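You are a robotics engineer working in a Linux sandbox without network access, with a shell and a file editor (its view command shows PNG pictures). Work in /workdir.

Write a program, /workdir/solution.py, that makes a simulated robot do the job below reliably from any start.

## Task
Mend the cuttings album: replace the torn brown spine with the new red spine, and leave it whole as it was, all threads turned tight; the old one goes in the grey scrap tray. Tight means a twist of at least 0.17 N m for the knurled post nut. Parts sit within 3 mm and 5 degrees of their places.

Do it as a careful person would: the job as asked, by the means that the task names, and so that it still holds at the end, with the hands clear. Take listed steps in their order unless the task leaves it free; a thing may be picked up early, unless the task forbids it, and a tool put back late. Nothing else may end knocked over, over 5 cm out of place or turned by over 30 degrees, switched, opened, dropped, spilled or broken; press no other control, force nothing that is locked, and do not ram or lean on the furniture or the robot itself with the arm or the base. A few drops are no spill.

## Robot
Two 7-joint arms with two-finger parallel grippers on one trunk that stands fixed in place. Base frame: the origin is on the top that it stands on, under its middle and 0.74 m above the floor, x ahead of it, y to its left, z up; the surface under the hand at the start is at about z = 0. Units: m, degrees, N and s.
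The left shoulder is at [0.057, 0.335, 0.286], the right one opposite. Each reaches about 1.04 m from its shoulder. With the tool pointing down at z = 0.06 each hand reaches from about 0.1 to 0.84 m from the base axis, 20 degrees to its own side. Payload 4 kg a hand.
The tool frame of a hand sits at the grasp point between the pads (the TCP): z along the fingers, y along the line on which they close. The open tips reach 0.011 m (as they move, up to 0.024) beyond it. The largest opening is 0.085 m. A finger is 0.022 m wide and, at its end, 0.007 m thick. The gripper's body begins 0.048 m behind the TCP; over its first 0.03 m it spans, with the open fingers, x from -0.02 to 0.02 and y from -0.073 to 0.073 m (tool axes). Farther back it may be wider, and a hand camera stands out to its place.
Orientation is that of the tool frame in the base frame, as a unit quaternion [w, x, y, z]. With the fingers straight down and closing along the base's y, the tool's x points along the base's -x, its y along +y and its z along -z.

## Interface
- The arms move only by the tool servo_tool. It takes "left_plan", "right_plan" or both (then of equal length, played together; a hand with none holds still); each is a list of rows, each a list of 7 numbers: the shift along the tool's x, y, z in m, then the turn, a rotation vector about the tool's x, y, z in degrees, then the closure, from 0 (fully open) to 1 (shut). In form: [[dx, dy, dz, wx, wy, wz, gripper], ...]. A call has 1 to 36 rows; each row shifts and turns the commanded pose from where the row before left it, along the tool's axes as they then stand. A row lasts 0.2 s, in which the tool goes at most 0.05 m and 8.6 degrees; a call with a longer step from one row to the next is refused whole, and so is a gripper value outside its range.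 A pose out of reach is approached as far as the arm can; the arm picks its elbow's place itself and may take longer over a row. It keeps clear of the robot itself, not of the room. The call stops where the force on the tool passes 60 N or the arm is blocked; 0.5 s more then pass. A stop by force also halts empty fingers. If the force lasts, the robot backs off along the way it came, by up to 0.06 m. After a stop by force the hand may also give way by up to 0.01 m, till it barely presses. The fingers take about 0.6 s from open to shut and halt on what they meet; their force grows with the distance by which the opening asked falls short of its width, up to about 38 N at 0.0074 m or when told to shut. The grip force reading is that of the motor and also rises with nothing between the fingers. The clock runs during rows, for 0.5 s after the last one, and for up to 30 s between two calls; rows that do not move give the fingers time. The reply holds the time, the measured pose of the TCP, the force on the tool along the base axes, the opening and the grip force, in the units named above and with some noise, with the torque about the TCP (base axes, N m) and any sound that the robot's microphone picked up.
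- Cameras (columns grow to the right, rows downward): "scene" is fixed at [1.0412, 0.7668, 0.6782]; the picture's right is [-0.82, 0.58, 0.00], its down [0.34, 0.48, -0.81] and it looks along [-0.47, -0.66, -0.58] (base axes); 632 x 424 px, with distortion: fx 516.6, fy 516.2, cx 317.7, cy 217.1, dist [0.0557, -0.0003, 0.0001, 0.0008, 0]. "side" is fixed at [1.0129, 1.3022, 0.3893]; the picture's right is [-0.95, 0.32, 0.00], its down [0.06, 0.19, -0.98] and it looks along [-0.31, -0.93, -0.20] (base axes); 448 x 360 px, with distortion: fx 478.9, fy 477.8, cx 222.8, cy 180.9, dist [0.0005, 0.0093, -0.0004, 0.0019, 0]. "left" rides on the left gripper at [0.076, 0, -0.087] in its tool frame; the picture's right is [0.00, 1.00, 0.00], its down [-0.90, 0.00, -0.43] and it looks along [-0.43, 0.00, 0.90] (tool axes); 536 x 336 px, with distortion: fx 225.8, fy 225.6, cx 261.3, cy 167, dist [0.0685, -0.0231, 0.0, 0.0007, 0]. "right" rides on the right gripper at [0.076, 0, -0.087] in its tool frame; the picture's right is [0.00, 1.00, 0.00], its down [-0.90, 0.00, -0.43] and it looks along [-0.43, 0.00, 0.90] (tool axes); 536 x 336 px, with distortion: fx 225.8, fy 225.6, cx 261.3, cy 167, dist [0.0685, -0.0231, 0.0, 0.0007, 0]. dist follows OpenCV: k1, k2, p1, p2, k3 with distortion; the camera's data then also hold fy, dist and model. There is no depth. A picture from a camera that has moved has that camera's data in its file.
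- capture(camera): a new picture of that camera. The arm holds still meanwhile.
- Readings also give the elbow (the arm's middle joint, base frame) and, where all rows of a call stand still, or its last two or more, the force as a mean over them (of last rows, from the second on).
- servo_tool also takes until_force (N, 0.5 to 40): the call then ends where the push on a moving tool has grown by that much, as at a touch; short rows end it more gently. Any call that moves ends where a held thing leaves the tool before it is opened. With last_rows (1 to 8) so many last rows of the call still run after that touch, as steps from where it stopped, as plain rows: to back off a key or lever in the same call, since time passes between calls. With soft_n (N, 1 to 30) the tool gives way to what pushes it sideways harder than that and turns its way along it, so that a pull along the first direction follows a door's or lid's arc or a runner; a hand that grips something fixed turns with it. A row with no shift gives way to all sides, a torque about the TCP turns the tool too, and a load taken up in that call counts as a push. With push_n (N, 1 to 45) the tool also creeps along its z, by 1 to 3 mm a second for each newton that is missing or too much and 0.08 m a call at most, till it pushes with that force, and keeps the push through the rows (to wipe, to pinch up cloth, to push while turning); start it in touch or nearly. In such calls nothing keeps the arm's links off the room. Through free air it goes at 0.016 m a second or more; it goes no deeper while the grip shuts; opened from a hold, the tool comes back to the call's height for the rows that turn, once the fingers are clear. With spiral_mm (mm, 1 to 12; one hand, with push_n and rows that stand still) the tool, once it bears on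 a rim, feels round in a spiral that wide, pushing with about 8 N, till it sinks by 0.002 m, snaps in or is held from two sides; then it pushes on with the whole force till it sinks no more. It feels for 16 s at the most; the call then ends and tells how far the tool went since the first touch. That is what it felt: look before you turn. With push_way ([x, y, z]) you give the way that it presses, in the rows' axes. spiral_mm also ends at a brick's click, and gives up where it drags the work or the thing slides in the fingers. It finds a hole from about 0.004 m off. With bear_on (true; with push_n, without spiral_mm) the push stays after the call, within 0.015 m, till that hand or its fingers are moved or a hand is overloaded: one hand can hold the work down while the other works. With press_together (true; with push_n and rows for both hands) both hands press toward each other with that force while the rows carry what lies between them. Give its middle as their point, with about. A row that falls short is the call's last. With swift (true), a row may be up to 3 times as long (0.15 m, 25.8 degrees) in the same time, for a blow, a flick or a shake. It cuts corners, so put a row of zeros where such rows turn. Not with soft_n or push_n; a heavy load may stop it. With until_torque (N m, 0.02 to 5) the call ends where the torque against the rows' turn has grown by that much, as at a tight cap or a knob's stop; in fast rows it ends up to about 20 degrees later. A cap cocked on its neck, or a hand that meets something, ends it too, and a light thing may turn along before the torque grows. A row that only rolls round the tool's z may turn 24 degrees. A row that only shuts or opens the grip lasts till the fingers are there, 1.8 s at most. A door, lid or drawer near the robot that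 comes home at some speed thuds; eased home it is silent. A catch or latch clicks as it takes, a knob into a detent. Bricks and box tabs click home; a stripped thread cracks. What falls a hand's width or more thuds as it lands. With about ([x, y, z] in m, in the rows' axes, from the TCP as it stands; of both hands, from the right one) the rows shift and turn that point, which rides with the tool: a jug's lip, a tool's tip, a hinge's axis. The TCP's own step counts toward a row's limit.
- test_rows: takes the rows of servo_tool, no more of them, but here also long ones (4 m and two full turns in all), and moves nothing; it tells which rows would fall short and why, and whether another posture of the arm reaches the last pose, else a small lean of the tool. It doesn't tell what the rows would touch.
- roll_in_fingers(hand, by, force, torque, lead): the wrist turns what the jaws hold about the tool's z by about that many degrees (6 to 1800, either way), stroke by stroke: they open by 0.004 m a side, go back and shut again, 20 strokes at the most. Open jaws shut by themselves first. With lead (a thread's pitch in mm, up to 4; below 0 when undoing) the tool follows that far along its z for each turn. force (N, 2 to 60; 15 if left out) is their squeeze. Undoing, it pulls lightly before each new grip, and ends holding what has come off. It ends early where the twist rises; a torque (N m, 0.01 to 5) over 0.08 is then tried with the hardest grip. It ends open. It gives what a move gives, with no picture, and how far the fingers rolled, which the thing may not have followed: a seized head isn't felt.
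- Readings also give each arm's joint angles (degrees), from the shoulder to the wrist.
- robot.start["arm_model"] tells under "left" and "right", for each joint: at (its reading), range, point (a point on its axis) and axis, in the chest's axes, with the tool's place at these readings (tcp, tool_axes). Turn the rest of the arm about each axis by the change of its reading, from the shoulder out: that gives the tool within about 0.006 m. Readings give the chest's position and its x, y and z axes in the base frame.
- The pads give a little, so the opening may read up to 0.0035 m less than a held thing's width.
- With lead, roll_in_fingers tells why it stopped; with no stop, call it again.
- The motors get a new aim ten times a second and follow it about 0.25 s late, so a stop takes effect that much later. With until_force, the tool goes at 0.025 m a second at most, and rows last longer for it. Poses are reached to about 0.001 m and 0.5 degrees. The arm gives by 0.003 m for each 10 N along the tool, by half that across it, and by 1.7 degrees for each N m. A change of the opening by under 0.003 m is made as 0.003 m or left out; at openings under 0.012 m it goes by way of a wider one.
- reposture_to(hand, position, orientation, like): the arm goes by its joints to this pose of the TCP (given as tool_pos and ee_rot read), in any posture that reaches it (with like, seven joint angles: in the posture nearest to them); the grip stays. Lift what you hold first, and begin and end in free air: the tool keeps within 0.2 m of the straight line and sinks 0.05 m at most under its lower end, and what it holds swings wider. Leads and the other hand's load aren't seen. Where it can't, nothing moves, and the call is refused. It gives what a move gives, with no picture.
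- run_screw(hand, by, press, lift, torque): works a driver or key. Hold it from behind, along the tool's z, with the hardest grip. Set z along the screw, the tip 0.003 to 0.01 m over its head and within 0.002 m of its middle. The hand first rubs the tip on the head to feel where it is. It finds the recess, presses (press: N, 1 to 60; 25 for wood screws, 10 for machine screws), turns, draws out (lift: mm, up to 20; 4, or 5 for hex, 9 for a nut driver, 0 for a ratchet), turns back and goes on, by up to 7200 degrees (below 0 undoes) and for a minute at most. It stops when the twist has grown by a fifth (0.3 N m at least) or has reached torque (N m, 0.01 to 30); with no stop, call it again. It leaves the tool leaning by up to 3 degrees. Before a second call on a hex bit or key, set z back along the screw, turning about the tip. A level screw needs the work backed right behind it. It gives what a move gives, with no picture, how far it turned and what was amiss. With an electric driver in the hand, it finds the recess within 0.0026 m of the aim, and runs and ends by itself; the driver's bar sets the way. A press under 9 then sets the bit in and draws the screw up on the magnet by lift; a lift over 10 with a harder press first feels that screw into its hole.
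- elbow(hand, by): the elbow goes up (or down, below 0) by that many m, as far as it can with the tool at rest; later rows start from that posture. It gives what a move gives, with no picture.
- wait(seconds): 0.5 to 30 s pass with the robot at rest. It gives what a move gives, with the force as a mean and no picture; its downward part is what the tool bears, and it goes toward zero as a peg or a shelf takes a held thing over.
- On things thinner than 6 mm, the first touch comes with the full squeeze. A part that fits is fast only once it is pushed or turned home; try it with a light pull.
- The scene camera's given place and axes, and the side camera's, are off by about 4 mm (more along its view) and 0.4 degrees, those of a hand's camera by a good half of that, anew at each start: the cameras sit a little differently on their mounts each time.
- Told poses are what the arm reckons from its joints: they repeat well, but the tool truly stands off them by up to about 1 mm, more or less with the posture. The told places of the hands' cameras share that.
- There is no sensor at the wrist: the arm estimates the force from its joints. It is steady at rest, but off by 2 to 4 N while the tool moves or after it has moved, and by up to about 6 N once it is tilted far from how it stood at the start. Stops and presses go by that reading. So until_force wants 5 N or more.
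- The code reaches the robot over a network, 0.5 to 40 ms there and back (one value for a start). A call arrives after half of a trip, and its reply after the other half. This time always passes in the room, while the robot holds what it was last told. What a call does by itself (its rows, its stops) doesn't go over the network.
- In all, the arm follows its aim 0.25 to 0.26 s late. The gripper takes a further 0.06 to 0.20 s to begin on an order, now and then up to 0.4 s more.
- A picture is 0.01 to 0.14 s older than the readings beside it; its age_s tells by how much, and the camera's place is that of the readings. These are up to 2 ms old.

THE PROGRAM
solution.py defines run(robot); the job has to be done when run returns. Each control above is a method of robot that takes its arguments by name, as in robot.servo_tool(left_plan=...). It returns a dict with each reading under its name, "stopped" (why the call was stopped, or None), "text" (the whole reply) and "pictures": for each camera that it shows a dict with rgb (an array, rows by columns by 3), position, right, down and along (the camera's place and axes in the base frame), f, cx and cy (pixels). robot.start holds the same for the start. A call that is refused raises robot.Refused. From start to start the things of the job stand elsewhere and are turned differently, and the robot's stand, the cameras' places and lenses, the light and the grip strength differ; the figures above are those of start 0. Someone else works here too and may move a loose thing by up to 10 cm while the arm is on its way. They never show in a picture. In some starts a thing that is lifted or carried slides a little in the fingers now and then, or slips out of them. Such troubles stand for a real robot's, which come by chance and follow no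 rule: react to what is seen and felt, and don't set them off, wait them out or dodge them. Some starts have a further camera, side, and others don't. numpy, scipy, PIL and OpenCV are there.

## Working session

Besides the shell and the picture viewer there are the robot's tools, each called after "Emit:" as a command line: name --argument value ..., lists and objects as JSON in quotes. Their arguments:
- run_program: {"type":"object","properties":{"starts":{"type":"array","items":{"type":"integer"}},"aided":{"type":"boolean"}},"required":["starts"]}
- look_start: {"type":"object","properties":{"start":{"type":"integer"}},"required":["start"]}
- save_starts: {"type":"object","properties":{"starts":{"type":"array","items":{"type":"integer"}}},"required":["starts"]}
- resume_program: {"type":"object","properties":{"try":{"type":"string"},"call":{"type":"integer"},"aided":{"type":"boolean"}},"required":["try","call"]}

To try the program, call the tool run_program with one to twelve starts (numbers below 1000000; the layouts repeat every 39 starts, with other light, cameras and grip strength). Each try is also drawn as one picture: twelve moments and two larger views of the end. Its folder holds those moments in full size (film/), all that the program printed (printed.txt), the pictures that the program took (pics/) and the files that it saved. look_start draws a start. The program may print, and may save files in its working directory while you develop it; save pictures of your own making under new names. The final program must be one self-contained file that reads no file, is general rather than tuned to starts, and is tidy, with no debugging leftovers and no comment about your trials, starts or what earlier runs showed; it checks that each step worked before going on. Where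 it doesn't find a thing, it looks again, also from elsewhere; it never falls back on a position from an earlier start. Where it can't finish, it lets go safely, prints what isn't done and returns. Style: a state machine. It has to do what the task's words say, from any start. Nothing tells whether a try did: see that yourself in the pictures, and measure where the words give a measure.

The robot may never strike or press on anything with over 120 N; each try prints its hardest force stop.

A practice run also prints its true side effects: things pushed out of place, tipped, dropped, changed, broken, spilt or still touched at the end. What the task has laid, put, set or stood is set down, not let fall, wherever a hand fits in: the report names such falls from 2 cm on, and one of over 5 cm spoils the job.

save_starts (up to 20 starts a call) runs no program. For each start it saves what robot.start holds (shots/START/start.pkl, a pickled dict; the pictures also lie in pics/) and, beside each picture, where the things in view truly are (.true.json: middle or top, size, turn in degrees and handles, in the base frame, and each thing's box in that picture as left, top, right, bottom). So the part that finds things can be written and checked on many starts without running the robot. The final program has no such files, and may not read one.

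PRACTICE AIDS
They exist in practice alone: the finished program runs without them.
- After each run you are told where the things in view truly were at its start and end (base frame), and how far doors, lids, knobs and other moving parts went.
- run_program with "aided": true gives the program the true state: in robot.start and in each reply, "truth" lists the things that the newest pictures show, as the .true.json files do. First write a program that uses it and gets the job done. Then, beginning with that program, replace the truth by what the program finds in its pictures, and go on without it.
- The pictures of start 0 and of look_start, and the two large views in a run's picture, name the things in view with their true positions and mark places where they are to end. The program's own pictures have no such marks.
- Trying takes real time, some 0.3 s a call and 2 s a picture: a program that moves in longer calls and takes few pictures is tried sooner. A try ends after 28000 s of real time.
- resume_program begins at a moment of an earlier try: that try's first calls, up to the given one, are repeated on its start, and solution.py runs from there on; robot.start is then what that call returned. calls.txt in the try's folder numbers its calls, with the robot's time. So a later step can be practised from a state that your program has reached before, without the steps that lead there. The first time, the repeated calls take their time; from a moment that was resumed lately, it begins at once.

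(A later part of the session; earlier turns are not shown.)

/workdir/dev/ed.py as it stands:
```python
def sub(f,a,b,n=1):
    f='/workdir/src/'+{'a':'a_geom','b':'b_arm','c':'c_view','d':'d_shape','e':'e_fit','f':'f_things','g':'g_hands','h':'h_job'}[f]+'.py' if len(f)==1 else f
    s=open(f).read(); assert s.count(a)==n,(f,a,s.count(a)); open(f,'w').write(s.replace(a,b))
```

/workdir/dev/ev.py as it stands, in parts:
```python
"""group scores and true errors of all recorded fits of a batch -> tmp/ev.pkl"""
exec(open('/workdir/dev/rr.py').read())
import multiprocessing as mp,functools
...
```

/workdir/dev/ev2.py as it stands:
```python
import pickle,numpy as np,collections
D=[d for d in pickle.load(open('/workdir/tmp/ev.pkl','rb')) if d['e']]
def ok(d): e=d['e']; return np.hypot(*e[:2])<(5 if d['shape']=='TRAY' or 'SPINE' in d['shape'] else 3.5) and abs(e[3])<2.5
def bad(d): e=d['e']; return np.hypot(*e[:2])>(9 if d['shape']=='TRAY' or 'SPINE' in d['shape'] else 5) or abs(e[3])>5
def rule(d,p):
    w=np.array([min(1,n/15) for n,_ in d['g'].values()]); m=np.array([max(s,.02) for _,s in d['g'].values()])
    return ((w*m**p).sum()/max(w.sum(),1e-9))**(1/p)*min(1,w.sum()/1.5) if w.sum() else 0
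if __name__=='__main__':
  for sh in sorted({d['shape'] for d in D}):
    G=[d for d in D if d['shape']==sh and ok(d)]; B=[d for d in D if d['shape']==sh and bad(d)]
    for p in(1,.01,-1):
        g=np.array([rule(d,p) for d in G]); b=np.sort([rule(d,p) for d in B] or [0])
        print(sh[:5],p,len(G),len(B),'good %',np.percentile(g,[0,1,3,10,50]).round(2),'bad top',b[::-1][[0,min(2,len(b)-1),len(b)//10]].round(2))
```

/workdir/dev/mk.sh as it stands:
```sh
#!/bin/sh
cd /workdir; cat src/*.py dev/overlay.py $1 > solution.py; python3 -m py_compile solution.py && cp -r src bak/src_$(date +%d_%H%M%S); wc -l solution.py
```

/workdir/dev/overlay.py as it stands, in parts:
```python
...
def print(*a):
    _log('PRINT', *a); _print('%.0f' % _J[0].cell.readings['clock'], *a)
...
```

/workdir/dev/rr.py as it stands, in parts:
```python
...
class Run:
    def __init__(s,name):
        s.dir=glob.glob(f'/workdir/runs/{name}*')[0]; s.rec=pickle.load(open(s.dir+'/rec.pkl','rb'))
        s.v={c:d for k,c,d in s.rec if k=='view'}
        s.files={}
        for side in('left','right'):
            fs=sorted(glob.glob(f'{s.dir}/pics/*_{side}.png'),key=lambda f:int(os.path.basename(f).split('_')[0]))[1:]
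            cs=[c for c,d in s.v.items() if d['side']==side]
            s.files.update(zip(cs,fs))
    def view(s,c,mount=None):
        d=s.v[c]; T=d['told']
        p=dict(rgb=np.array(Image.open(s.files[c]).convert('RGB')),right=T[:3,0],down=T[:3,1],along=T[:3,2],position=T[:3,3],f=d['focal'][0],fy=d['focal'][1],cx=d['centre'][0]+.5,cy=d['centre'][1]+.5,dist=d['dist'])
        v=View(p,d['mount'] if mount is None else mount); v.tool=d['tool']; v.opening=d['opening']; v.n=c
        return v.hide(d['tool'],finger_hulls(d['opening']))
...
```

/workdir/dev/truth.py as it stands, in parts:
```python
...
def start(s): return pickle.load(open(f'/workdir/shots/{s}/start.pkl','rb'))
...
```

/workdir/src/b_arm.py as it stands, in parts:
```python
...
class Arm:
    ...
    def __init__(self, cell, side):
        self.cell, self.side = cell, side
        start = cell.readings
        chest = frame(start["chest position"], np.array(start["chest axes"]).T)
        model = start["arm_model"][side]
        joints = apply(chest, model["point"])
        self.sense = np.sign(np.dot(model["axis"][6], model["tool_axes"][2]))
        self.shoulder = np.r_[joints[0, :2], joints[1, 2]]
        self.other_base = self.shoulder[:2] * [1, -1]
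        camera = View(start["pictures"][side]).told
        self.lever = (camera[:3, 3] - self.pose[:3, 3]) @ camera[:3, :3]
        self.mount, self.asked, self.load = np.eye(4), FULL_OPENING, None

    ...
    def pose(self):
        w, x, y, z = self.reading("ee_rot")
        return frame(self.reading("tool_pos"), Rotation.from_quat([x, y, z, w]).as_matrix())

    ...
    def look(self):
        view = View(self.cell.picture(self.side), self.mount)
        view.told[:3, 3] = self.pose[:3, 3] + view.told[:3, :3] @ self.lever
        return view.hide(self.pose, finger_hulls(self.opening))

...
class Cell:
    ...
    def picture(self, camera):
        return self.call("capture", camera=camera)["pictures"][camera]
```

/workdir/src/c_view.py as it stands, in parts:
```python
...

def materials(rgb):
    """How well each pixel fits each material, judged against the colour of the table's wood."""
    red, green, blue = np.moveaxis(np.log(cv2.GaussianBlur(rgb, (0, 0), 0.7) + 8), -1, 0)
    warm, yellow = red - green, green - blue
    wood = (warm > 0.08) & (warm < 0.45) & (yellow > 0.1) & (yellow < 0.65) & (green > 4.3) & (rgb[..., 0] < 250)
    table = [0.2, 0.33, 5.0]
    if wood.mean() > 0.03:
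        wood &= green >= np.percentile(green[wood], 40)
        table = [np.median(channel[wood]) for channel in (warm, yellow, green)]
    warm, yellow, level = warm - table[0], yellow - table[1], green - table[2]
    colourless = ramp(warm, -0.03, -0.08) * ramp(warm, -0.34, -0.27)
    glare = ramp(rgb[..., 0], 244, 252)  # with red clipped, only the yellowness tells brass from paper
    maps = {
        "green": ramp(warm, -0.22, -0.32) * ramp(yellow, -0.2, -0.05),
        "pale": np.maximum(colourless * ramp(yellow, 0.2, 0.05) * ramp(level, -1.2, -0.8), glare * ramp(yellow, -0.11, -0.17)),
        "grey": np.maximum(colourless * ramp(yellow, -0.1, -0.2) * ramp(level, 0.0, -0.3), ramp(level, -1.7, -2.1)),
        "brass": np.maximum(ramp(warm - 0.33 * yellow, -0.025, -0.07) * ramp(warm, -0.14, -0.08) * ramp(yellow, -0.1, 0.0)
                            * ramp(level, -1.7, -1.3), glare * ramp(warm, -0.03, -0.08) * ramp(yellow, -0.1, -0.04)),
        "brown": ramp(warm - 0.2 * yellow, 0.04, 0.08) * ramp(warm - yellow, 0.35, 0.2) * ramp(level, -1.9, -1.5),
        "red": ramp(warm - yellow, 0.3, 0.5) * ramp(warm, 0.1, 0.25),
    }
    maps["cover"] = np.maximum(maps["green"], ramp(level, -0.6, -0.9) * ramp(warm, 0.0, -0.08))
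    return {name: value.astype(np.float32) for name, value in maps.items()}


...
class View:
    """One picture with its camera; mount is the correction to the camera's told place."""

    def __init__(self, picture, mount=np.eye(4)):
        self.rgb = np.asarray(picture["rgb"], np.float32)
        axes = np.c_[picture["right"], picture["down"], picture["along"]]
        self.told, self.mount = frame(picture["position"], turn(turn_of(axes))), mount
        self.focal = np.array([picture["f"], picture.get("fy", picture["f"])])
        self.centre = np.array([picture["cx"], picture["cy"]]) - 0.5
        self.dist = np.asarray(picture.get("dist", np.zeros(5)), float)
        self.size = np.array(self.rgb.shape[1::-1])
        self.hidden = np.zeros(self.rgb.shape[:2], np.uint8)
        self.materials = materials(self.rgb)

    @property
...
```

```bash
cd /workdir; python3 dev/ev.py '015*' redo; cp tmp/ev.pkl tmp/ev_old.pkl; python3 dev/ev2.py | grep " 1 "
python3 - <<'E'
exec(open('/workdir/dev/ed.py').read())
sub('c','''def materials(rgb):
    """How well each pixel fits each material, judged against the colour of the table's wood."""
    red, green, blue = np.moveaxis(np.log(cv2.GaussianBlur(rgb, (0, 0), 0.7) + 8), -1, 0)
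    warm, yellow = red - green, green - blue
    wood = (warm > 0.08) & (warm < 0.45) & (yellow > 0.1) & (yellow < 0.65) & (green > 4.3) & (rgb[..., 0] < 250)
    table = [0.2, 0.33, 5.0]
    if wood.mean() > 0.03:
        wood &= green >= np.percentile(green[wood], 40)
        table = [np.median(channel[wood]) for channel in (warm, yellow, green)]
    warm, yellow, level = warm - table[0], yellow - table[1], green - table[2]
''','''def tones(rgb):
    """Each pixel's warmth, yellowness and brightness, on logarithmic scales."""
    red, green, blue = np.moveaxis(np.log(cv2.GaussianBlur(rgb, (0, 0), 0.7) + 8), -1, 0)
    return np.array([red - green, green - blue, green])


def wood_tone(rgb):
    """The tones of the table's wood, in a picture that shows plenty of it."""
    warm, yellow, level = all_tones = tones(rgb)
    wood = (warm > 0.06) & (warm < 0.4) & (yellow > 0.1) & (yellow < 0.65) & (level > 4.3) & (rgb[..., 0] < 250)
    if wood.mean() < 0.03:
        return np.array([0.2, 0.33, 5.0])
    wood &= np.abs(warm - np.percentile(warm[wood], 70)) < 0.07  # paper in warm light is less warm than this
    wood &= level >= np.percentile(level[wood], 40)
    return np.median(all_tones[:, wood], 1) - [0.01, 0.02, 0]


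def materials(rgb, wood):
    """How well each pixel fits each material, judged against the tones of the table's wood."""
    warm, yellow, level = tones(rgb) - wood[:, None, None]
''')
sub('c','''    """One picture with its camera; mount is the correction to the camera's told place."""

    def __init__(self, picture, mount=np.eye(4)):''','''    """One picture with its camera; mount corrects the camera's told place, and wood its colour cast."""

    def __init__(self, picture, mount=np.eye(4), wood=None):''')
sub('c','''        self.materials = materials(self.rgb)
''','''        self.wood = wood_tone(self.rgb) if wood is None else wood
        self.materials = materials(self.rgb, self.wood)
''')
sub('b','''        camera = View(start["pictures"][side]).told
        self.lever = (camera[:3, 3] - self.pose[:3, 3]) @ camera[:3, :3]
''','''        view = View(start["pictures"][side])
        self.lever, self.wood = (view.told[:3, 3] - self.pose[:3, 3]) @ view.told[:3, :3], view.wood
''')
sub('b','View(self.cell.picture(self.side), self.mount)','View(self.cell.picture(self.side), self.mount, self.wood)')
sub('/workdir/dev/rr.py',"        s.files={}\n","        s.files={}; s.wood={side:wood_tone(np.array(Image.open(f'{s.dir}/pics/000_{side}.png').convert('RGB'),np.float32)) for side in('left','right')}\n")
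sub('/workdir/dev/rr.py',"if mount is None else mount);","if mount is None else mount,s.wood[d['side']]);")
E
ls runs/015_start39/pics | head -5; python3 dev/ev.py '015*' redo; python3 dev/ev2.py | grep " 1 "
```

```text
2468
ALBUM 1 508 113 good % [0.38 0.41 0.45 0.84 0.99] bad top [0.82 0.75 0.54]
BAR 1 141 34 good % [0.38 0.47 0.59 0.77 0.99] bad top [0.53 0.5  0.5 ]
BROWN 1 40 21 good % [0.32 0.35 0.42 0.72 0.85] bad top [0.77 0.75 0.75]
NUT 1 290 169 good % [0.5  0.57 0.74 0.81 0.92] bad top [0.73 0.66 0.51]
RED_S 1 287 657 good % [0.   0.   0.   0.36 0.84] bad top [0.8  0.77 0.72]
STRIP 1 145 5 good % [0.35 0.4  0.46 0.66 0.92] bad top [0.76 0.65 0.76]
TRAY 1 23 12 good % [0.81 0.84 0.9  0.97 0.99] bad top [0.51 0.41 0.41]
000_left.json
000_left.png
000_right.json
000_right.png
000_scene.json
2468
ALBUM 1 508 113 good % [0.49 0.75 0.8  0.88 0.99] bad top [0.82 0.75 0.53]
BAR 1 142 33 good % [0.38 0.45 0.59 0.77 0.99] bad top [0.56 0.5  0.47]
BROWN 1 39 21 good % [0.3  0.35 0.46 0.72 0.83] bad top [0.77 0.75 0.75]
NUT 1 290 169 good % [0.51 0.54 0.76 0.82 0.93] bad top [0.74 0.72 0.54]
RED_S 1 289 654 good % [0.   0.   0.   0.36 0.84] bad top [0.8  0.77 0.72]
STRIP 1 148 3 good % [0.3  0.37 0.46 0.65 0.91] bad top [0.77 0.32 0.77]
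TRAY 1 23 12 good % [0.81 0.84 0.9  0.97 0.99] bad top [0.5  0.4  0.41]
```

```bash
cd /workdir; sh dev/mk.sh; python3 dev/mock.py 4 2>&1 | tail -5
```

```text
1355 solution.py
4 t906 long 0.724 short 0.427 tw 115 base 0.30 leaf 0.05 ham 0.03 wall 0.17 nut:l nut:l bar:l str:l bro:r red:ld18 red:l str:l bar:l nut:l nut:l 
```

Emit:
run_program --starts '[40,42,46,47,49,51,52,53,54,55,56,58]' --aided true

```text
start 40: the program ran to its end; ended at 1254 s after 558 calls; force stops 0; side effects: none; picture: runs/016_start40/film.png
truly, at the start (base frame, m): green album block middle [0.544, 0.01, 0.03], turned 127.0 degrees; new red spine middle [0.515, 0.344, 0.026], turned 105.0 degrees; packing strip middle [0.597, 0.05, 0.043], turned 127.0 degrees; brass clamp bar middle [0.597, 0.05, 0.05], turned 127.0 degrees; knurled post nut middle [0.642, -0.01, 0.059], turned 127.0 degrees; knurled post nut middle [0.552, 0.11, 0.059], turned 127.0 degrees; torn brown spine middle [0.598, 0.051, 0.023], turned 127.0 degrees; grey scrap tray top [0.501, -0.317, 0.004], turned 81.0 degrees; grey scrap tray middle [0.501, -0.317, 0.015], turned 81.0 degrees; album leaflet middle [0.215, 0.032, 0.133], turned 87.0 degrees; spine rest middle [0.514, 0.344, 0.018], turned 105.0 degrees; small yellow t-shirt middle [0.302, -0.503, 0.043], its own corners (two of the hem, then the upper outer ends) [[0.365, -0.515, 0.007], [0.286, -0.527, 0.007], [0.279, -0.435, 0.026], [0.357, -0.56, 0.006]], the middle of its top edge [0.211, -0.449, 0.006], 15% lying open; small linen hamper middle [0.305, -0.502, 0.045], turned 90.0 degrees
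truly, at the end (base frame, m): green album block middle [0.544, 0.009, 0.03], turned 127.0 degrees; new red spine middle [0.599, 0.049, 0.023], turned 127.0 degrees; packing strip middle [0.597, 0.049, 0.043], turned 127.0 degrees; brass clamp bar middle [0.597, 0.048, 0.05], turned 127.0 degrees; knurled post nut middle [0.642, -0.012, 0.059], turned -21.0 degrees; knurled post nut middle [0.552, 0.108, 0.059], turned 0.0 degrees; torn brown spine middle [0.513, -0.319, 0.008], turned 82.0 degrees; grey scrap tray top [0.501, -0.317, 0.004], turned 81.0 degrees; red patch lead middle [0.394, 0.5, 0.003]; red patch plug middle [0.281, 0.483, 0.007], turned 90.0 degrees; red patch plug middle [0.281, 0.517, 0.007], turned 90.0 degrees; white patch plug middle [0.281, 0.544, 0.007], turned 90.0 degrees; white patch lead middle [0.394, 0.56, 0.003]; white patch plug middle [0.281, 0.578, 0.007], turned 90.0 degrees; small yellow t-shirt middle [0.302, -0.503, 0.043], its own corners (two of the hem, then the upper outer ends) [[0.365, -0.515, 0.007], [0.286, -0.527, 0.007], [0.279, -0.435, 0.026], [0.357, -0.56, 0.006]], the middle of its top edge [0.211, -0.449, 0.006], 15% lying open; small linen hamper middle [0.305, -0.502, 0.045], turned 90.0 degrees
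truly, parts that move: blue mailer right front ear turns from 90 (shut) to 0 (open) degrees: -0 at the start, -0 to -0 on the way, -0 at the end
750 Trouble while putting the clamp bar back: the clamp bar slipped out of the fingers.
1254 The album is mended.

start 42: the program ran to its end; ended at 1268 s after 544 calls; force stops 0; side effects: none; picture: runs/016_start42/film.png
truly, at the start (base frame, m): green album block middle [0.586, -0.083, 0.03], turned 102.0 degrees; new red spine middle [0.415, 0.238, 0.007], turned -74.0 degrees; packing strip middle [0.651, -0.069, 0.043], turned 102.0 degrees; brass clamp bar middle [0.651, -0.069, 0.05], turned 102.0 degrees; knurled post nut middle [0.667, -0.142, 0.059], turned 102.0 degrees; knurled post nut middle [0.635, 0.005, 0.059], turned 102.0 degrees; torn brown spine middle [0.652, -0.068, 0.023], turned 102.0 degrees; grey scrap tray top [0.551, -0.429, 0.004], turned 94.0 degrees; grey scrap tray middle [0.551, -0.429, 0.015], turned 94.0 degrees; spine rest middle [0.491, 0.224, 0.018], turned 92.0 degrees; album leaflet middle [0.242, -0.019, 0.133], turned 103.0 degrees; small yellow t-shirt middle [0.302, -0.603, 0.043], its own corners (two of the hem, then the upper outer ends) [[0.365, -0.615, 0.007], [0.286, -0.627, 0.007], [0.279, -0.535, 0.026], [0.357, -0.66, 0.006]], the middle of its top edge [0.211, -0.549, 0.006], 15% lying open; small linen hamper middle [0.305, -0.602, 0.045], turned 90.0 degrees
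truly, at the end (base frame, m): green album block middle [0.587, -0.08, 0.03], turned 103.0 degrees; new red spine middle [0.653, -0.065, 0.023], turned 103.0 degrees; packing strip middle [0.651, -0.066, 0.043], turned 102.0 degrees; brass clamp bar middle [0.651, -0.066, 0.05], turned 102.0 degrees; knurled post nut middle [0.667, -0.139, 0.059], turned -32.0 degrees; knurled post nut middle [0.635, 0.007, 0.059], turned -16.0 degrees; torn brown spine middle [0.565, -0.429, 0.008], turned 93.0 degrees; grey scrap tray top [0.551, -0.429, 0.004], turned 94.0 degrees; white patch lead middle [0.394, 0.46, 0.003]; white patch plug middle [0.281, 0.478, 0.007], turned 90.0 degrees; white patch plug middle [0.281, 0.444, 0.007], turned 90.0 degrees; red patch plug middle [0.281, 0.417, 0.007], turned 90.0 degrees; red patch lead middle [0.394, 0.4, 0.003]; red patch plug middle [0.281, 0.383, 0.007], turned 90.0 degrees; album leaflet middle [0.242, -0.019, 0.133], turned 103.0 degrees; small yellow t-shirt middle [0.302, -0.603, 0.043], its own corners (two of the hem, then the upper outer ends) [[0.365, -0.615, 0.007], [0.286, -0.627, 0.007], [0.279, -0.535, 0.026], [0.357, -0.66, 0.006]], the middle of its top edge [0.211, -0.549, 0.006], 15% lying open
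1268 The album is mended.

start 46: the program ran to its end; ended at 1194 s after 507 calls; force stops 0; side effects: none; picture: runs/016_start46/film.png
truly, at the start (base frame, m): green album block middle [0.47, 0.052, 0.03], turned 93.0 degrees; new red spine middle [0.565, 0.337, 0.022], turned 75.0 degrees; packing strip middle [0.536, 0.056, 0.043], turned 93.0 degrees; brass clamp bar middle [0.536, 0.056, 0.05], turned 93.0 degrees; knurled post nut middle [0.54, -0.019, 0.059], turned 93.0 degrees; knurled post nut middle [0.531, 0.131, 0.059], turned 93.0 degrees; torn brown spine middle [0.537, 0.056, 0.023], turned 93.0 degrees; grey scrap tray top [0.538, -0.282, 0.004], turned 107.0 degrees; grey scrap tray middle [0.538, -0.282, 0.015], turned 107.0 degrees; spine rest middle [0.504, 0.307, 0.018], turned 100.0 degrees; album leaflet middle [0.186, 0.013, 0.133], turned 91.0 degrees; small yellow t-shirt middle [0.302, -0.503, 0.043], its own corners (two of the hem, then the upper outer ends) [[0.365, -0.515, 0.007], [0.286, -0.527, 0.007], [0.279, -0.435, 0.026], [0.357, -0.56, 0.006]], the middle of its top edge [0.211, -0.449, 0.006], 15% lying open; small linen hamper middle [0.305, -0.502, 0.045], turned 90.0 degrees; red patch lead middle [0.394, 0.5, 0.003]
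truly, at the end (base frame, m): green album block middle [0.472, 0.052, 0.03], turned 94.0 degrees; new red spine middle [0.54, 0.056, 0.023], turned 94.0 degrees; packing strip middle [0.537, 0.057, 0.043], turned 94.0 degrees; brass clamp bar middle [0.538, 0.057, 0.05], turned 94.0 degrees; knurled post nut middle [0.542, -0.018, 0.059], turned -27.0 degrees; knurled post nut middle [0.533, 0.132, 0.059], turned -40.0 degrees; torn brown spine middle [0.556, -0.282, 0.008], turned 107.0 degrees; grey scrap tray top [0.538, -0.282, 0.004], turned 107.0 degrees; red patch lead middle [0.394, 0.5, 0.003]; red patch plug middle [0.281, 0.483, 0.007], turned 90.0 degrees; red patch plug middle [0.281, 0.517, 0.007], turned 90.0 degrees; white patch plug middle [0.281, 0.544, 0.007], turned 90.0 degrees; white patch lead middle [0.394, 0.56, 0.003]; white patch plug middle [0.281, 0.578, 0.007], turned 90.0 degrees; small yellow t-shirt middle [0.302, -0.503, 0.043], its own corners (two of the hem, then the upper outer ends) [[0.365, -0.515, 0.007], [0.286, -0.527, 0.007], [0.279, -0.435, 0.026], [0.357, -0.56, 0.006]], the middle of its top edge [0.211, -0.449, 0.006], 15% lying open; small linen hamper middle [0.305, -0.502, 0.045], turned 90.0 degrees
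1194 The album is mended.

start 47: the program ran to its end; ended at 1261 s after 530 calls; force stops 0; side effects: none; picture: runs/016_start47/film.png
truly, at the start (base frame, m): green album block middle [0.567, 0.009, 0.03], turned 86.0 degrees; new red spine middle [0.516, 0.309, 0.026], turned 93.0 degrees; packing strip middle [0.633, 0.004, 0.043], turned 86.0 degrees; brass clamp bar middle [0.633, 0.004, 0.05], turned 86.0 degrees; knurled post nut middle [0.628, -0.071, 0.059], turned 86.0 degrees; knurled post nut middle [0.639, 0.079, 0.059], turned 86.0 degrees; torn brown spine middle [0.635, 0.004, 0.023], turned 86.0 degrees; grey scrap tray top [0.55, -0.291, 0.004], turned 74.0 degrees; grey scrap tray middle [0.55, -0.291, 0.015], turned 74.0 degrees; album leaflet middle [0.204, 0.056, 0.133], turned 97.0 degrees; spine rest middle [0.514, 0.309, 0.018], turned 93.0 degrees; small yellow t-shirt middle [0.302, -0.503, 0.043], its own corners (two of the hem, then the upper outer ends) [[0.365, -0.515, 0.007], [0.286, -0.527, 0.007], [0.279, -0.435, 0.026], [0.357, -0.56, 0.006]], the middle of its top edge [0.211, -0.449, 0.006], 15% lying open; small linen hamper middle [0.305, -0.502, 0.045], turned 90.0 degrees
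truly, at the end (base frame, m): green album block middle [0.567, 0.007, 0.03], turned 86.0 degrees; new red spine middle [0.635, 0.001, 0.023], turned 85.0 degrees; packing strip middle [0.633, 0.002, 0.043], turned 85.0 degrees; brass clamp bar middle [0.633, 0.002, 0.05], turned 85.0 degrees; knurled post nut middle [0.627, -0.073, 0.059], turned -52.0 degrees; knurled post nut middle [0.639, 0.077, 0.059], turned -35.0 degrees; torn brown spine middle [0.565, -0.299, 0.008], turned 74.0 degrees; grey scrap tray top [0.55, -0.291, 0.004], turned 74.0 degrees; red patch lead middle [0.394, 0.5, 0.003]; red patch plug middle [0.281, 0.483, 0.007], turned 90.0 degrees; red patch plug middle [0.281, 0.517, 0.007], turned 90.0 degrees; white patch plug middle [0.281, 0.544, 0.007], turned 90.0 degrees; white patch lead middle [0.394, 0.56, 0.003]; white patch plug middle [0.281, 0.578, 0.007], turned 90.0 degrees; small yellow t-shirt middle [0.302, -0.503, 0.043], its own corners (two of the hem, then the upper outer ends) [[0.365, -0.515, 0.007], [0.286, -0.527, 0.007], [0.279, -0.435, 0.026], [0.357, -0.56, 0.006]], the middle of its top edge [0.211, -0.449, 0.006], 15% lying open; small linen hamper middle [0.305, -0.502, 0.045], turned 90.0 degrees
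truly, parts that move: blue mailer right front ear turns from 90 (shut) to 0 (open) degrees: -0 at the start, -0 to -0 on the way, -0 at the end
1261 The album is mended.

start 49: the program ran to its end; ended at 1265 s after 562 calls; force stops 0; side effects: none; picture: runs/016_start49/film.png
truly, at the start (base frame, m): green album block middle [0.472, 0.13, 0.03], turned 77.0 degrees; new red spine middle [0.518, 0.448, 0.024], turned 99.0 degrees; packing strip middle [0.536, 0.115, 0.043], turned 77.0 degrees; brass clamp bar middle [0.536, 0.115, 0.05], turned 77.0 degrees; knurled post nut middle [0.52, 0.042, 0.059], turned 77.0 degrees; knurled post nut middle [0.553, 0.188, 0.059], turned 77.0 degrees; torn brown spine middle [0.538, 0.114, 0.023], turned 77.0 degrees; grey scrap tray top [0.524, -0.188, 0.004], turned 80.0 degrees; grey scrap tray middle [0.524, -0.188, 0.015], turned 80.0 degrees; album leaflet middle [0.223, 0.027, 0.133], turned 88.0 degrees; spine rest middle [0.49, 0.432, 0.018], turned 89.0 degrees; small yellow t-shirt middle [0.302, -0.403, 0.043], its own corners (two of the hem, then the upper outer ends) [[0.364, -0.415, 0.007], [0.285, -0.428, 0.007], [0.278, -0.335, 0.026], [0.357, -0.46, 0.006]], the middle of its top edge [0.211, -0.349, 0.006], 15% lying open; small linen hamper middle [0.305, -0.402, 0.045], turned 90.0 degrees
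truly, at the end (base frame, m): green album block middle [0.472, 0.13, 0.03], turned 77.0 degrees; new red spine middle [0.539, 0.115, 0.023], turned 77.0 degrees; packing strip middle [0.536, 0.116, 0.043], turned 77.0 degrees; brass clamp bar middle [0.537, 0.115, 0.05], turned 77.0 degrees; knurled post nut middle [0.519, 0.042, 0.059], turned -45.0 degrees; knurled post nut middle [0.554, 0.188, 0.059], turned -59.0 degrees; torn brown spine middle [0.54, -0.194, 0.008], turned 80.0 degrees; grey scrap tray top [0.524, -0.188, 0.004], turned 80.0 degrees; small yellow t-shirt middle [0.302, -0.403, 0.043], its own corners (two of the hem, then the upper outer ends) [[0.364, -0.415, 0.007], [0.285, -0.428, 0.007], [0.278, -0.335, 0.026], [0.357, -0.46, 0.006]], the middle of its top edge [0.211, -0.349, 0.006], 15% lying open; small linen hamper middle [0.305, -0.402, 0.045], turned 90.0 degrees; red patch plug middle [0.281, 0.583, 0.007], turned 90.0 degrees; red patch lead middle [0.394, 0.599, 0.003]; spine rest middle [0.49, 0.432, 0.018], turned 89.0 degrees; red patch plug middle [0.281, 0.617, 0.007], turned 90.0 degrees; white patch plug middle [0.281, 0.644, 0.007], turned 90.0 degrees; white patch lead middle [0.394, 0.66, 0.003]
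669 Trouble while fitting the red spine: the red spine slipped out of the fingers.
1265 The album is mended.

start 51: the program ran to its end; ended at 1206 s after 536 calls; force stops 0; side effects: none; picture: runs/016_start51/film.png
truly, at the start (base frame, m): green album block middle [0.561, 0.122, 0.03], turned 64.0 degrees; new red spine middle [0.481, 0.432, 0.026], turned 106.0 degrees; packing strip middle [0.62, 0.093, 0.043], turned 64.0 degrees; brass clamp bar middle [0.62, 0.093, 0.05], turned 64.0 degrees; knurled post nut middle [0.587, 0.026, 0.059], turned 64.0 degrees; knurled post nut middle [0.653, 0.16, 0.059], turned 64.0 degrees; torn brown spine middle [0.622, 0.092, 0.023], turned 64.0 degrees; grey scrap tray top [0.526, -0.209, 0.004], turned 86.0 degrees; spine rest middle [0.479, 0.431, 0.018], turned 106.0 degrees; album leaflet middle [0.248, 0.09, 0.133], turned 81.0 degrees; grey scrap tray middle [0.526, -0.209, 0.015], turned 86.0 degrees; small yellow t-shirt middle [0.302, -0.403, 0.043], its own corners (two of the hem, then the upper outer ends) [[0.365, -0.415, 0.007], [0.286, -0.427, 0.007], [0.279, -0.335, 0.026], [0.357, -0.46, 0.006]], the middle of its top edge [0.211, -0.349, 0.006], 15% lying open; small linen hamper middle [0.305, -0.402, 0.045], turned 90.0 degrees
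truly, at the end (base frame, m): green album block middle [0.562, 0.121, 0.03], turned 64.0 degrees; new red spine middle [0.622, 0.091, 0.023], turned 64.0 degrees; packing strip middle [0.62, 0.093, 0.043], turned 64.0 degrees; brass clamp bar middle [0.621, 0.093, 0.05], turned 64.0 degrees; knurled post nut middle [0.587, 0.025, 0.059], turned -71.0 degrees; knurled post nut middle [0.654, 0.159, 0.059], turned -54.0 degrees; torn brown spine middle [0.542, -0.216, 0.008], turned 86.0 degrees; grey scrap tray top [0.526, -0.209, 0.004], turned 86.0 degrees; small yellow t-shirt middle [0.302, -0.403, 0.043], its own corners (two of the hem, then the upper outer ends) [[0.365, -0.415, 0.007], [0.286, -0.427, 0.007], [0.279, -0.335, 0.026], [0.357, -0.46, 0.006]], the middle of its top edge [0.211, -0.349, 0.006], 15% lying open; small linen hamper middle [0.305, -0.402, 0.045], turned 90.0 degrees; red patch plug middle [0.281, 0.583, 0.007], turned 90.0 degrees; red patch lead middle [0.394, 0.6, 0.003]; spine rest middle [0.479, 0.431, 0.018], turned 106.0 degrees; red patch plug middle [0.281, 0.617, 0.007], turned 90.0 degrees; white patch plug middle [0.281, 0.644, 0.007], turned 90.0 degrees; white patch lead middle [0.394, 0.66, 0.003]
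1206 The album is mended.

start 52: the program ran to its end; ended at 1298 s after 594 calls; force stops 0; side effects: none; picture: runs/016_start52/film.png
truly, at the start (base frame, m): green album block middle [0.587, 0.021, 0.03], turned 126.0 degrees; new red spine middle [0.506, 0.388, 0.025], turned -156.0 degrees; packing strip middle [0.641, 0.059, 0.043], turned 126.0 degrees; brass clamp bar middle [0.641, 0.059, 0.05], turned 126.0 degrees; knurled post nut middle [0.684, -0.002, 0.059], turned 126.0 degrees; knurled post nut middle [0.597, 0.12, 0.059], turned 126.0 degrees; torn brown spine middle [0.642, 0.06, 0.023], turned 126.0 degrees; grey scrap tray top [0.535, -0.291, 0.004], turned 94.0 degrees; spine rest middle [0.517, 0.31, 0.018], turned 84.0 degrees; grey scrap tray middle [0.535, -0.291, 0.015], turned 94.0 degrees; red patch lead middle [0.394, 0.5, 0.003]; album leaflet middle [0.216, -0.013, 0.133], turned 74.0 degrees; small yellow t-shirt middle [0.302, -0.503, 0.043], its own corners (two of the hem, then the upper outer ends) [[0.365, -0.515, 0.007], [0.286, -0.527, 0.007], [0.279, -0.435, 0.026], [0.357, -0.56, 0.006]], the middle of its top edge [0.211, -0.449, 0.006], 15% lying open; small linen hamper middle [0.305, -0.502, 0.045], turned 90.0 degrees; red patch plug middle [0.281, 0.483, 0.007], turned 90.0 degrees; white patch lead middle [0.394, 0.56, 0.003]
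truly, at the end (base frame, m): green album block middle [0.588, 0.02, 0.03], turned 125.0 degrees; new red spine middle [0.643, 0.058, 0.023], turned 125.0 degrees; packing strip middle [0.642, 0.058, 0.043], turned 125.0 degrees; brass clamp bar middle [0.642, 0.058, 0.05], turned 125.0 degrees; knurled post nut middle [0.685, -0.004, 0.059], turned 4.0 degrees; knurled post nut middle [0.599, 0.12, 0.059], turned -8.0 degrees; torn brown spine middle [0.548, -0.29, 0.008], turned 93.0 degrees; grey scrap tray top [0.535, -0.291, 0.004], turned 94.0 degrees; red patch lead middle [0.394, 0.5, 0.003]; red patch plug middle [0.281, 0.483, 0.007], turned 90.0 degrees; red patch plug middle [0.281, 0.517, 0.007], turned 90.0 degrees; white patch plug middle [0.281, 0.544, 0.007], turned 90.0 degrees; white patch lead middle [0.394, 0.56, 0.003]; white patch plug middle [0.281, 0.578, 0.007], turned 90.0 degrees; small yellow t-shirt middle [0.302, -0.503, 0.043], its own corners (two of the hem, then the upper outer ends) [[0.365, -0.515, 0.007], [0.286, -0.527, 0.007], [0.279, -0.435, 0.026], [0.357, -0.56, 0.006]], the middle of its top edge [0.211, -0.449, 0.006], 15% lying open; album leaflet middle [0.216, -0.013, 0.133], turned 74.0 degrees
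516 Trouble while taking the post nuts off: the post nut slipped out of the fingers.
1298 The album is mended.

start 53: the program ran to its end; ended at 1268 s after 553 calls; force stops 0; side effects: none; picture: runs/016_start53/film.png
truly, at the start (base frame, m): green album block middle [0.496, -0.093, 0.03], turned 73.0 degrees; new red spine middle [0.565, 0.264, 0.007], turned -97.0 degrees; packing strip middle [0.559, -0.112, 0.043], turned 73.0 degrees; brass clamp bar middle [0.559, -0.112, 0.05], turned 73.0 degrees; knurled post nut middle [0.537, -0.184, 0.059], turned 73.0 degrees; knurled post nut middle [0.581, -0.04, 0.059], turned 73.0 degrees; torn brown spine middle [0.561, -0.113, 0.023], turned 73.0 degrees; grey scrap tray top [0.498, -0.415, 0.004], turned 95.0 degrees; grey scrap tray middle [0.498, -0.415, 0.015], turned 95.0 degrees; small yellow t-shirt middle [0.302, -0.603, 0.043], its own corners (two of the hem, then the upper outer ends) [[0.365, -0.615, 0.007], [0.286, -0.627, 0.007], [0.279, -0.535, 0.026], [0.357, -0.66, 0.006]], the middle of its top edge [0.211, -0.549, 0.006], 15% lying open; small linen hamper middle [0.305, -0.602, 0.045], turned 90.0 degrees; spine rest middle [0.509, 0.198, 0.018], turned 85.0 degrees; album leaflet middle [0.19, 0.01, 0.133], turned 99.0 degrees
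truly, at the end (base frame, m): green album block middle [0.495, -0.093, 0.03], turned 73.0 degrees; new red spine middle [0.56, -0.112, 0.023], turned 74.0 degrees; packing strip middle [0.558, -0.111, 0.043], turned 73.0 degrees; brass clamp bar middle [0.559, -0.112, 0.05], turned 74.0 degrees; knurled post nut middle [0.537, -0.184, 0.059], turned -61.0 degrees; knurled post nut middle [0.58, -0.04, 0.059], turned -44.0 degrees; torn brown spine middle [0.513, -0.422, 0.008], turned 95.0 degrees; grey scrap tray top [0.498, -0.415, 0.004], turned 95.0 degrees; white patch lead middle [0.394, 0.46, 0.003]; white patch plug middle [0.281, 0.478, 0.007], turned 90.0 degrees; white patch plug middle [0.281, 0.444, 0.007], turned 90.0 degrees; red patch plug middle [0.281, 0.417, 0.007], turned 90.0 degrees; red patch lead middle [0.394, 0.4, 0.003]; red patch plug middle [0.281, 0.383, 0.007], turned 90.0 degrees; album leaflet middle [0.19, 0.01, 0.133], turned 99.0 degrees; grey scrap tray middle [0.498, -0.415, 0.015], turned 95.0 degrees
1268 The album is mended.

start 54: the program ran to its end; ended at 1171 s after 478 calls; force stops 0; side effects: none; picture: runs/016_start54/film.png
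truly, at the start (base frame, m): green album block middle [0.441, 0.008, 0.03], turned 90.0 degrees; new red spine middle [0.568, 0.315, 0.023], turned 59.0 degrees; packing strip middle [0.507, 0.009, 0.043], turned 90.0 degrees; brass clamp bar middle [0.507, 0.009, 0.05], turned 90.0 degrees; knurled post nut middle [0.507, -0.066, 0.059], turned 90.0 degrees; knurled post nut middle [0.506, 0.084, 0.059], turned 90.0 degrees; torn brown spine middle [0.508, 0.009, 0.023], turned 90.0 degrees; grey scrap tray top [0.536, -0.328, 0.004], turned 90.0 degrees; grey scrap tray middle [0.536, -0.328, 0.015], turned 90.0 degrees; album leaflet middle [0.169, 0.047, 0.133], turned 94.0 degrees; spine rest middle [0.524, 0.32, 0.018], turned 80.0 degrees; small yellow t-shirt middle [0.302, -0.503, 0.043], its own corners (two of the hem, then the upper outer ends) [[0.365, -0.515, 0.007], [0.286, -0.527, 0.007], [0.279, -0.435, 0.026], [0.357, -0.56, 0.006]], the middle of its top edge [0.211, -0.449, 0.006], 15% lying open; small linen hamper middle [0.305, -0.502, 0.045], turned 90.0 degrees
truly, at the end (base frame, m): green album block middle [0.441, 0.007, 0.03], turned 91.0 degrees; new red spine middle [0.509, 0.007, 0.023], turned 91.0 degrees; packing strip middle [0.506, 0.008, 0.043], turned 91.0 degrees; brass clamp bar middle [0.507, 0.009, 0.05], turned 91.0 degrees; knurled post nut middle [0.507, -0.067, 0.059], turned -32.0 degrees; knurled post nut middle [0.506, 0.083, 0.059], turned -44.0 degrees; torn brown spine middle [0.551, -0.328, 0.008], turned 91.0 degrees; grey scrap tray top [0.536, -0.328, 0.004], turned 90.0 degrees; red patch lead middle [0.394, 0.5, 0.003]; red patch plug middle [0.281, 0.483, 0.007], turned 90.0 degrees; red patch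 plug middle [0.281, 0.517, 0.007], turned 90.0 degrees; white patch plug middle [0.281, 0.544, 0.007], turned 90.0 degrees; white patch lead middle [0.394, 0.56, 0.003]; white patch plug middle [0.281, 0.578, 0.007], turned 90.0 degrees; small yellow t-shirt middle [0.302, -0.503, 0.043], its own corners (two of the hem, then the upper outer ends) [[0.365, -0.515, 0.007], [0.286, -0.527, 0.007], [0.279, -0.435, 0.026], [0.357, -0.56, 0.006]], the middle of its top edge [0.211, -0.449, 0.006], 15% lying open; small linen hamper middle [0.305, -0.502, 0.045], turned 90.0 degrees
truly, parts that move: blue mailer right front ear turns from 90 (shut) to 0 (open) degrees: -0 at the start, -0 to -0 on the way, -0 at the end
1171 The album is mended.

start 55: the program ran to its end; ended at 1227 s after 546 calls; force stops 0; side effects: none; picture: runs/016_start55/film.png
truly, at the start (base frame, m): green album block middle [0.552, 0.1, 0.03], turned 82.0 degrees; new red spine middle [0.576, 0.419, 0.004], turned 81.0 degrees; packing strip middle [0.617, 0.091, 0.043], turned 82.0 degrees; brass clamp bar middle [0.617, 0.091, 0.05], turned 82.0 degrees; knurled post nut middle [0.607, 0.016, 0.059], turned 82.0 degrees; knurled post nut middle [0.627, 0.165, 0.059], turned 82.0 degrees; torn brown spine middle [0.619, 0.09, 0.023], turned 82.0 degrees; grey scrap tray top [0.545, -0.234, 0.004], turned 83.0 degrees; spine rest middle [0.487, 0.426, 0.018], turned 90.0 degrees; album leaflet middle [0.227, 0.013, 0.133], turned 89.0 degrees; grey scrap tray middle [0.545, -0.234, 0.015], turned 83.0 degrees; small yellow t-shirt middle [0.302, -0.403, 0.043], its own corners (two of the hem, then the upper outer ends) [[0.364, -0.415, 0.007], [0.285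, -0.428, 0.007], [0.278, -0.335, 0.026], [0.357, -0.46, 0.006]], the middle of its top edge [0.211, -0.349, 0.006], 15% lying open; small linen hamper middle [0.305, -0.402, 0.045], turned 90.0 degrees
truly, at the end (base frame, m): green album block middle [0.552, 0.099, 0.03], turned 82.0 degrees; new red spine middle [0.619, 0.089, 0.023], turned 82.0 degrees; packing strip middle [0.618, 0.09, 0.043], turned 82.0 degrees; brass clamp bar middle [0.618, 0.09, 0.05], turned 82.0 degrees; knurled post nut middle [0.607, 0.015, 0.059], turned -38.0 degrees; knurled post nut middle [0.627, 0.164, 0.059], turned -36.0 degrees; torn brown spine middle [0.56, -0.237, 0.008], turned 83.0 degrees; grey scrap tray top [0.545, -0.234, 0.004], turned 83.0 degrees; small yellow t-shirt middle [0.302, -0.403, 0.043], its own corners (two of the hem, then the upper outer ends) [[0.364, -0.415, 0.007], [0.285, -0.428, 0.007], [0.278, -0.335, 0.026], [0.357, -0.46, 0.006]], the middle of its top edge [0.211, -0.349, 0.006], 15% lying open; small linen hamper middle [0.305, -0.402, 0.045], turned 90.0 degrees; red patch plug middle [0.281, 0.583, 0.007], turned 90.0 degrees; red patch lead middle [0.394, 0.599, 0.003]; spine rest middle [0.487, 0.426, 0.018], turned 90.0 degrees; red patch plug middle [0.281, 0.617, 0.007], turned 90.0 degrees; white patch plug middle [0.281, 0.644, 0.007], turned 90.0 degrees; white patch lead middle [0.394, 0.66, 0.003]
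truly, parts that move: blue mailer right front ear turns from 90 (shut) to 0 (open) degrees: -0 at the start, -0 to -0 on the way, -0 at the end
1227 The album is mended.

start 56: the program ran to its end; ended at 1211 s after 519 calls; force stops 0; side effects: none; picture: runs/016_start56/film.png
truly, at the start (base frame, m): green album block middle [0.534, 0.013, 0.03], turned 63.0 degrees; new red spine middle [0.606, 0.401, 0.004], turned -72.0 degrees; packing strip middle [0.593, -0.016, 0.043], turned 63.0 degrees; brass clamp bar middle [0.593, -0.016, 0.05], turned 63.0 degrees; knurled post nut middle [0.559, -0.083, 0.059], turned 63.0 degrees; knurled post nut middle [0.626, 0.051, 0.059], turned 63.0 degrees; torn brown spine middle [0.594, -0.017, 0.023], turned 63.0 degrees; grey scrap tray top [0.534, -0.309, 0.004], turned 105.0 degrees; grey scrap tray middle [0.534, -0.309, 0.015], turned 105.0 degrees; album leaflet middle [0.22, -0.039, 0.133], turned 108.0 degrees; spine rest middle [0.485, 0.313, 0.018], turned 93.0 degrees; small yellow t-shirt middle [0.302, -0.503, 0.043], its own corners (two of the hem, then the upper outer ends) [[0.365, -0.515, 0.007], [0.286, -0.527, 0.007], [0.279, -0.435, 0.026], [0.357, -0.56, 0.006]], the middle of its top edge [0.211, -0.449, 0.006], 15% lying open; small linen hamper middle [0.305, -0.502, 0.045], turned 90.0 degrees
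truly, at the end (base frame, m): green album block middle [0.534, 0.012, 0.03], turned 63.0 degrees; new red spine middle [0.594, -0.019, 0.023], turned 63.0 degrees; packing strip middle [0.593, -0.018, 0.043], turned 63.0 degrees; brass clamp bar middle [0.593, -0.019, 0.05], turned 63.0 degrees; knurled post nut middle [0.559, -0.085, 0.059], turned -58.0 degrees; knurled post nut middle [0.627, 0.049, 0.059], turned -52.0 degrees; torn brown spine middle [0.549, -0.308, 0.008], turned 105.0 degrees; grey scrap tray top [0.534, -0.309, 0.004], turned 105.0 degrees; red patch lead middle [0.394, 0.5, 0.003]; red patch plug middle [0.281, 0.483, 0.007], turned 90.0 degrees; red patch plug middle [0.281, 0.517, 0.007], turned 90.0 degrees; white patch plug middle [0.281, 0.544, 0.007], turned 90.0 degrees; white patch lead middle [0.394, 0.56, 0.003]; white patch plug middle [0.281, 0.578, 0.007], turned 90.0 degrees; album leaflet middle [0.22, -0.039, 0.133], turned 108.0 degrees; small yellow t-shirt middle [0.302, -0.503, 0.043], its own corners (two of the hem, then the upper outer ends) [[0.365, -0.515, 0.007], [0.286, -0.527, 0.007], [0.279, -0.435, 0.026], [0.357, -0.56, 0.006]], the middle of its top edge [0.211, -0.449, 0.006], 15% lying open
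1211 The album is mended.

start 58: the program ran to its end; ended at 1172 s after 517 calls; force stops 0; side effects: none; picture: runs/016_start58/film.png
truly, at the start (base frame, m): green album block middle [0.427, 0.178, 0.03], turned 79.0 degrees; new red spine middle [0.42, 0.493, 0.026], turned 91.0 degrees; packing strip middle [0.491, 0.165, 0.043], turned 79.0 degrees; brass clamp bar middle [0.491, 0.165, 0.05], turned 79.0 degrees; knurled post nut middle [0.478, 0.092, 0.059], turned 79.0 degrees; knurled post nut middle [0.505, 0.239, 0.059], turned 79.0 degrees; torn brown spine middle [0.493, 0.165, 0.023], turned 79.0 degrees; grey scrap tray top [0.507, -0.151, 0.004], turned 85.0 degrees; grey scrap tray middle [0.507, -0.151, 0.015], turned 85.0 degrees; spine rest middle [0.418, 0.493, 0.018], turned 91.0 degrees; album leaflet middle [0.187, 0.032, 0.133], turned 85.0 degrees; red patch lead middle [0.344, 0.649, 0.003]
truly, at the end (base frame, m): green album block middle [0.427, 0.175, 0.03], turned 79.0 degrees; new red spine middle [0.494, 0.162, 0.023], turned 79.0 degrees; packing strip middle [0.492, 0.162, 0.043], turned 79.0 degrees; brass clamp bar middle [0.492, 0.162, 0.05], turned 79.0 degrees; knurled post nut middle [0.478, 0.089, 0.059], turned -55.0 degrees; knurled post nut middle [0.507, 0.236, 0.059], turned -37.0 degrees; torn brown spine middle [0.518, -0.158, 0.008], turned 85.0 degrees; grey scrap tray top [0.507, -0.151, 0.004], turned 85.0 degrees; small yellow t-shirt middle [0.252, -0.353, 0.043], its own corners (two of the hem, then the upper outer ends) [[0.314, -0.365, 0.007], [0.235, -0.378, 0.007], [0.228, -0.285, 0.026], [0.307, -0.41, 0.006]], the middle of its top edge [0.161, -0.299, 0.006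], 15% lying open; small linen hamper middle [0.255, -0.352, 0.045], turned 90.0 degrees; spine rest middle [0.418, 0.493, 0.018], turned 91.0 degrees; red patch lead middle [0.344, 0.649, 0.003]; red patch plug middle [0.231, 0.633, 0.007], turned 90.0 degrees; red patch plug middle [0.231, 0.667, 0.007], turned 90.0 degrees; white patch lead middle [0.344, 0.71, 0.003]; white patch plug middle [0.231, 0.694, 0.007], turned 90.0 degrees
truly, parts that move: blue mailer right front ear turns from 90 (shut) to 0 (open) degrees: -0 at the start, -0 to -0 on the way, -0 at the end; blue mailer left front ear turns from 90 (shut) to 0 (open) degrees: -0 at the start, -0 to -0 on the way, -0 at the end; blue mailer front wall turns from 90 (shut) to 0 (open) degrees: 0 at the start, 0 to 0 on the way, 0 at the end
1172 The album is mended.
```

```bash
cd /workdir; cat > dev/sum.py <<'E'
import sys,glob,re,os
for d in sorted(glob.glob('/workdir/runs/'+sys.argv[1])):
    L=open(d+'/log.txt').read().split('\n'); out=[]
    n=lambda s:sum(bool(re.search(s,l)) for l in L)
    rolls=[re.search(r'roll_ \w (\S+) (.*?) z',l) for l in L if ' roll_ ' in l]
    print(os.path.basename(d),'plan',n('  plan '),'idF',n('identify .* False'),'idT',n('identify .* True'),'heldF',n('held .* False'),'lowF',n('lowered False'),'snd',n('SOUND'),'rolls',' '.join('%d%s'%(float(r[1]),'T' if 'rose to the torque' in r[2] else 'o' if 'come off' in r[2] else '?' if r[2].strip() else '') for r in rolls))
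    for l in L:
        if 'SOUND' in l or ('PRINT' in l and 'mended' not in l) or 'Error' in l: print('     ',re.sub(r'\s+',' ',l)[:150])
E
python3 dev/sum.py '016*'
```

```text
016_start40 plan 12 idF 0 idT 7 heldF 0 lowF 0 snd 0 rolls -770 -720 -540o -731 -720 -540o 300 810 810T 300 790 811T
       750.0 #360 PRINT Trouble while putting the clamp bar back: the clamp bar slipped out of the fingers.
016_start42 plan 11 idF 0 idT 5 heldF 1 lowF 0 snd 0 rolls -751 -720 -540o -761 -710 -540o 300 800 810T 300 800 810T
016_start46 plan 10 idF 0 idT 5 heldF 0 lowF 0 snd 0 rolls -781 -710 -540o -761 -720 -540o 300 830 784T 300 810 810T
016_start47 plan 12 idF 0 idT 5 heldF 0 lowF 0 snd 0 rolls -930 -710 -370o -751 -720 -540o 300 810 809T 300 800 866 1T
016_start49 plan 11 idF 0 idT 7 heldF 0 lowF 0 snd 0 rolls -950 -720 -360o -761 -720 -540o 300 830 784T 300 820 856 2T
       668.7 #278 PRINT Trouble while fitting the red spine: the red spine slipped out of the fingers.
016_start51 plan 10 idF 0 idT 5 heldF 0 lowF 0 snd 0 rolls -930 -720 -360o -751 -720 -540o 300 820 784T 300 820 785T
016_start52 plan 12 idF 0 idT 7 heldF 0 lowF 1 snd 0 rolls -761 -720 -540o -731 -720 -540o 300 820 784T 300 780 836T
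       515.6 #131 PRINT Trouble while taking the post nuts off: the post nut slipped out of the fingers.
016_start53 plan 15 idF 0 idT 4 heldF 0 lowF 0 snd 0 rolls -741 -720 -540o -960 -720 -360o 300 810 785T 300 850 774T
016_start54 plan 10 idF 0 idT 5 heldF 0 lowF 0 snd 0 rolls -771 -720 -540o -760 -720 -540o 300 830 784T 300 820 800T
016_start55 plan 11 idF 0 idT 5 heldF 0 lowF 0 snd 0 rolls -761 -720 -540o -741 -720 -540o 300 810 785T 300 800 810T
016_start56 plan 11 idF 0 idT 5 heldF 0 lowF 0 snd 0 rolls -751 -720 -540o -930 -720 -360o 300 810 810T 300 800 810T
016_start58 plan 10 idF 0 idT 5 heldF 0 lowF 0 snd 0 rolls -781 -720 -540o -950 -720 -360o 300 840 784T 300 830 818T
```

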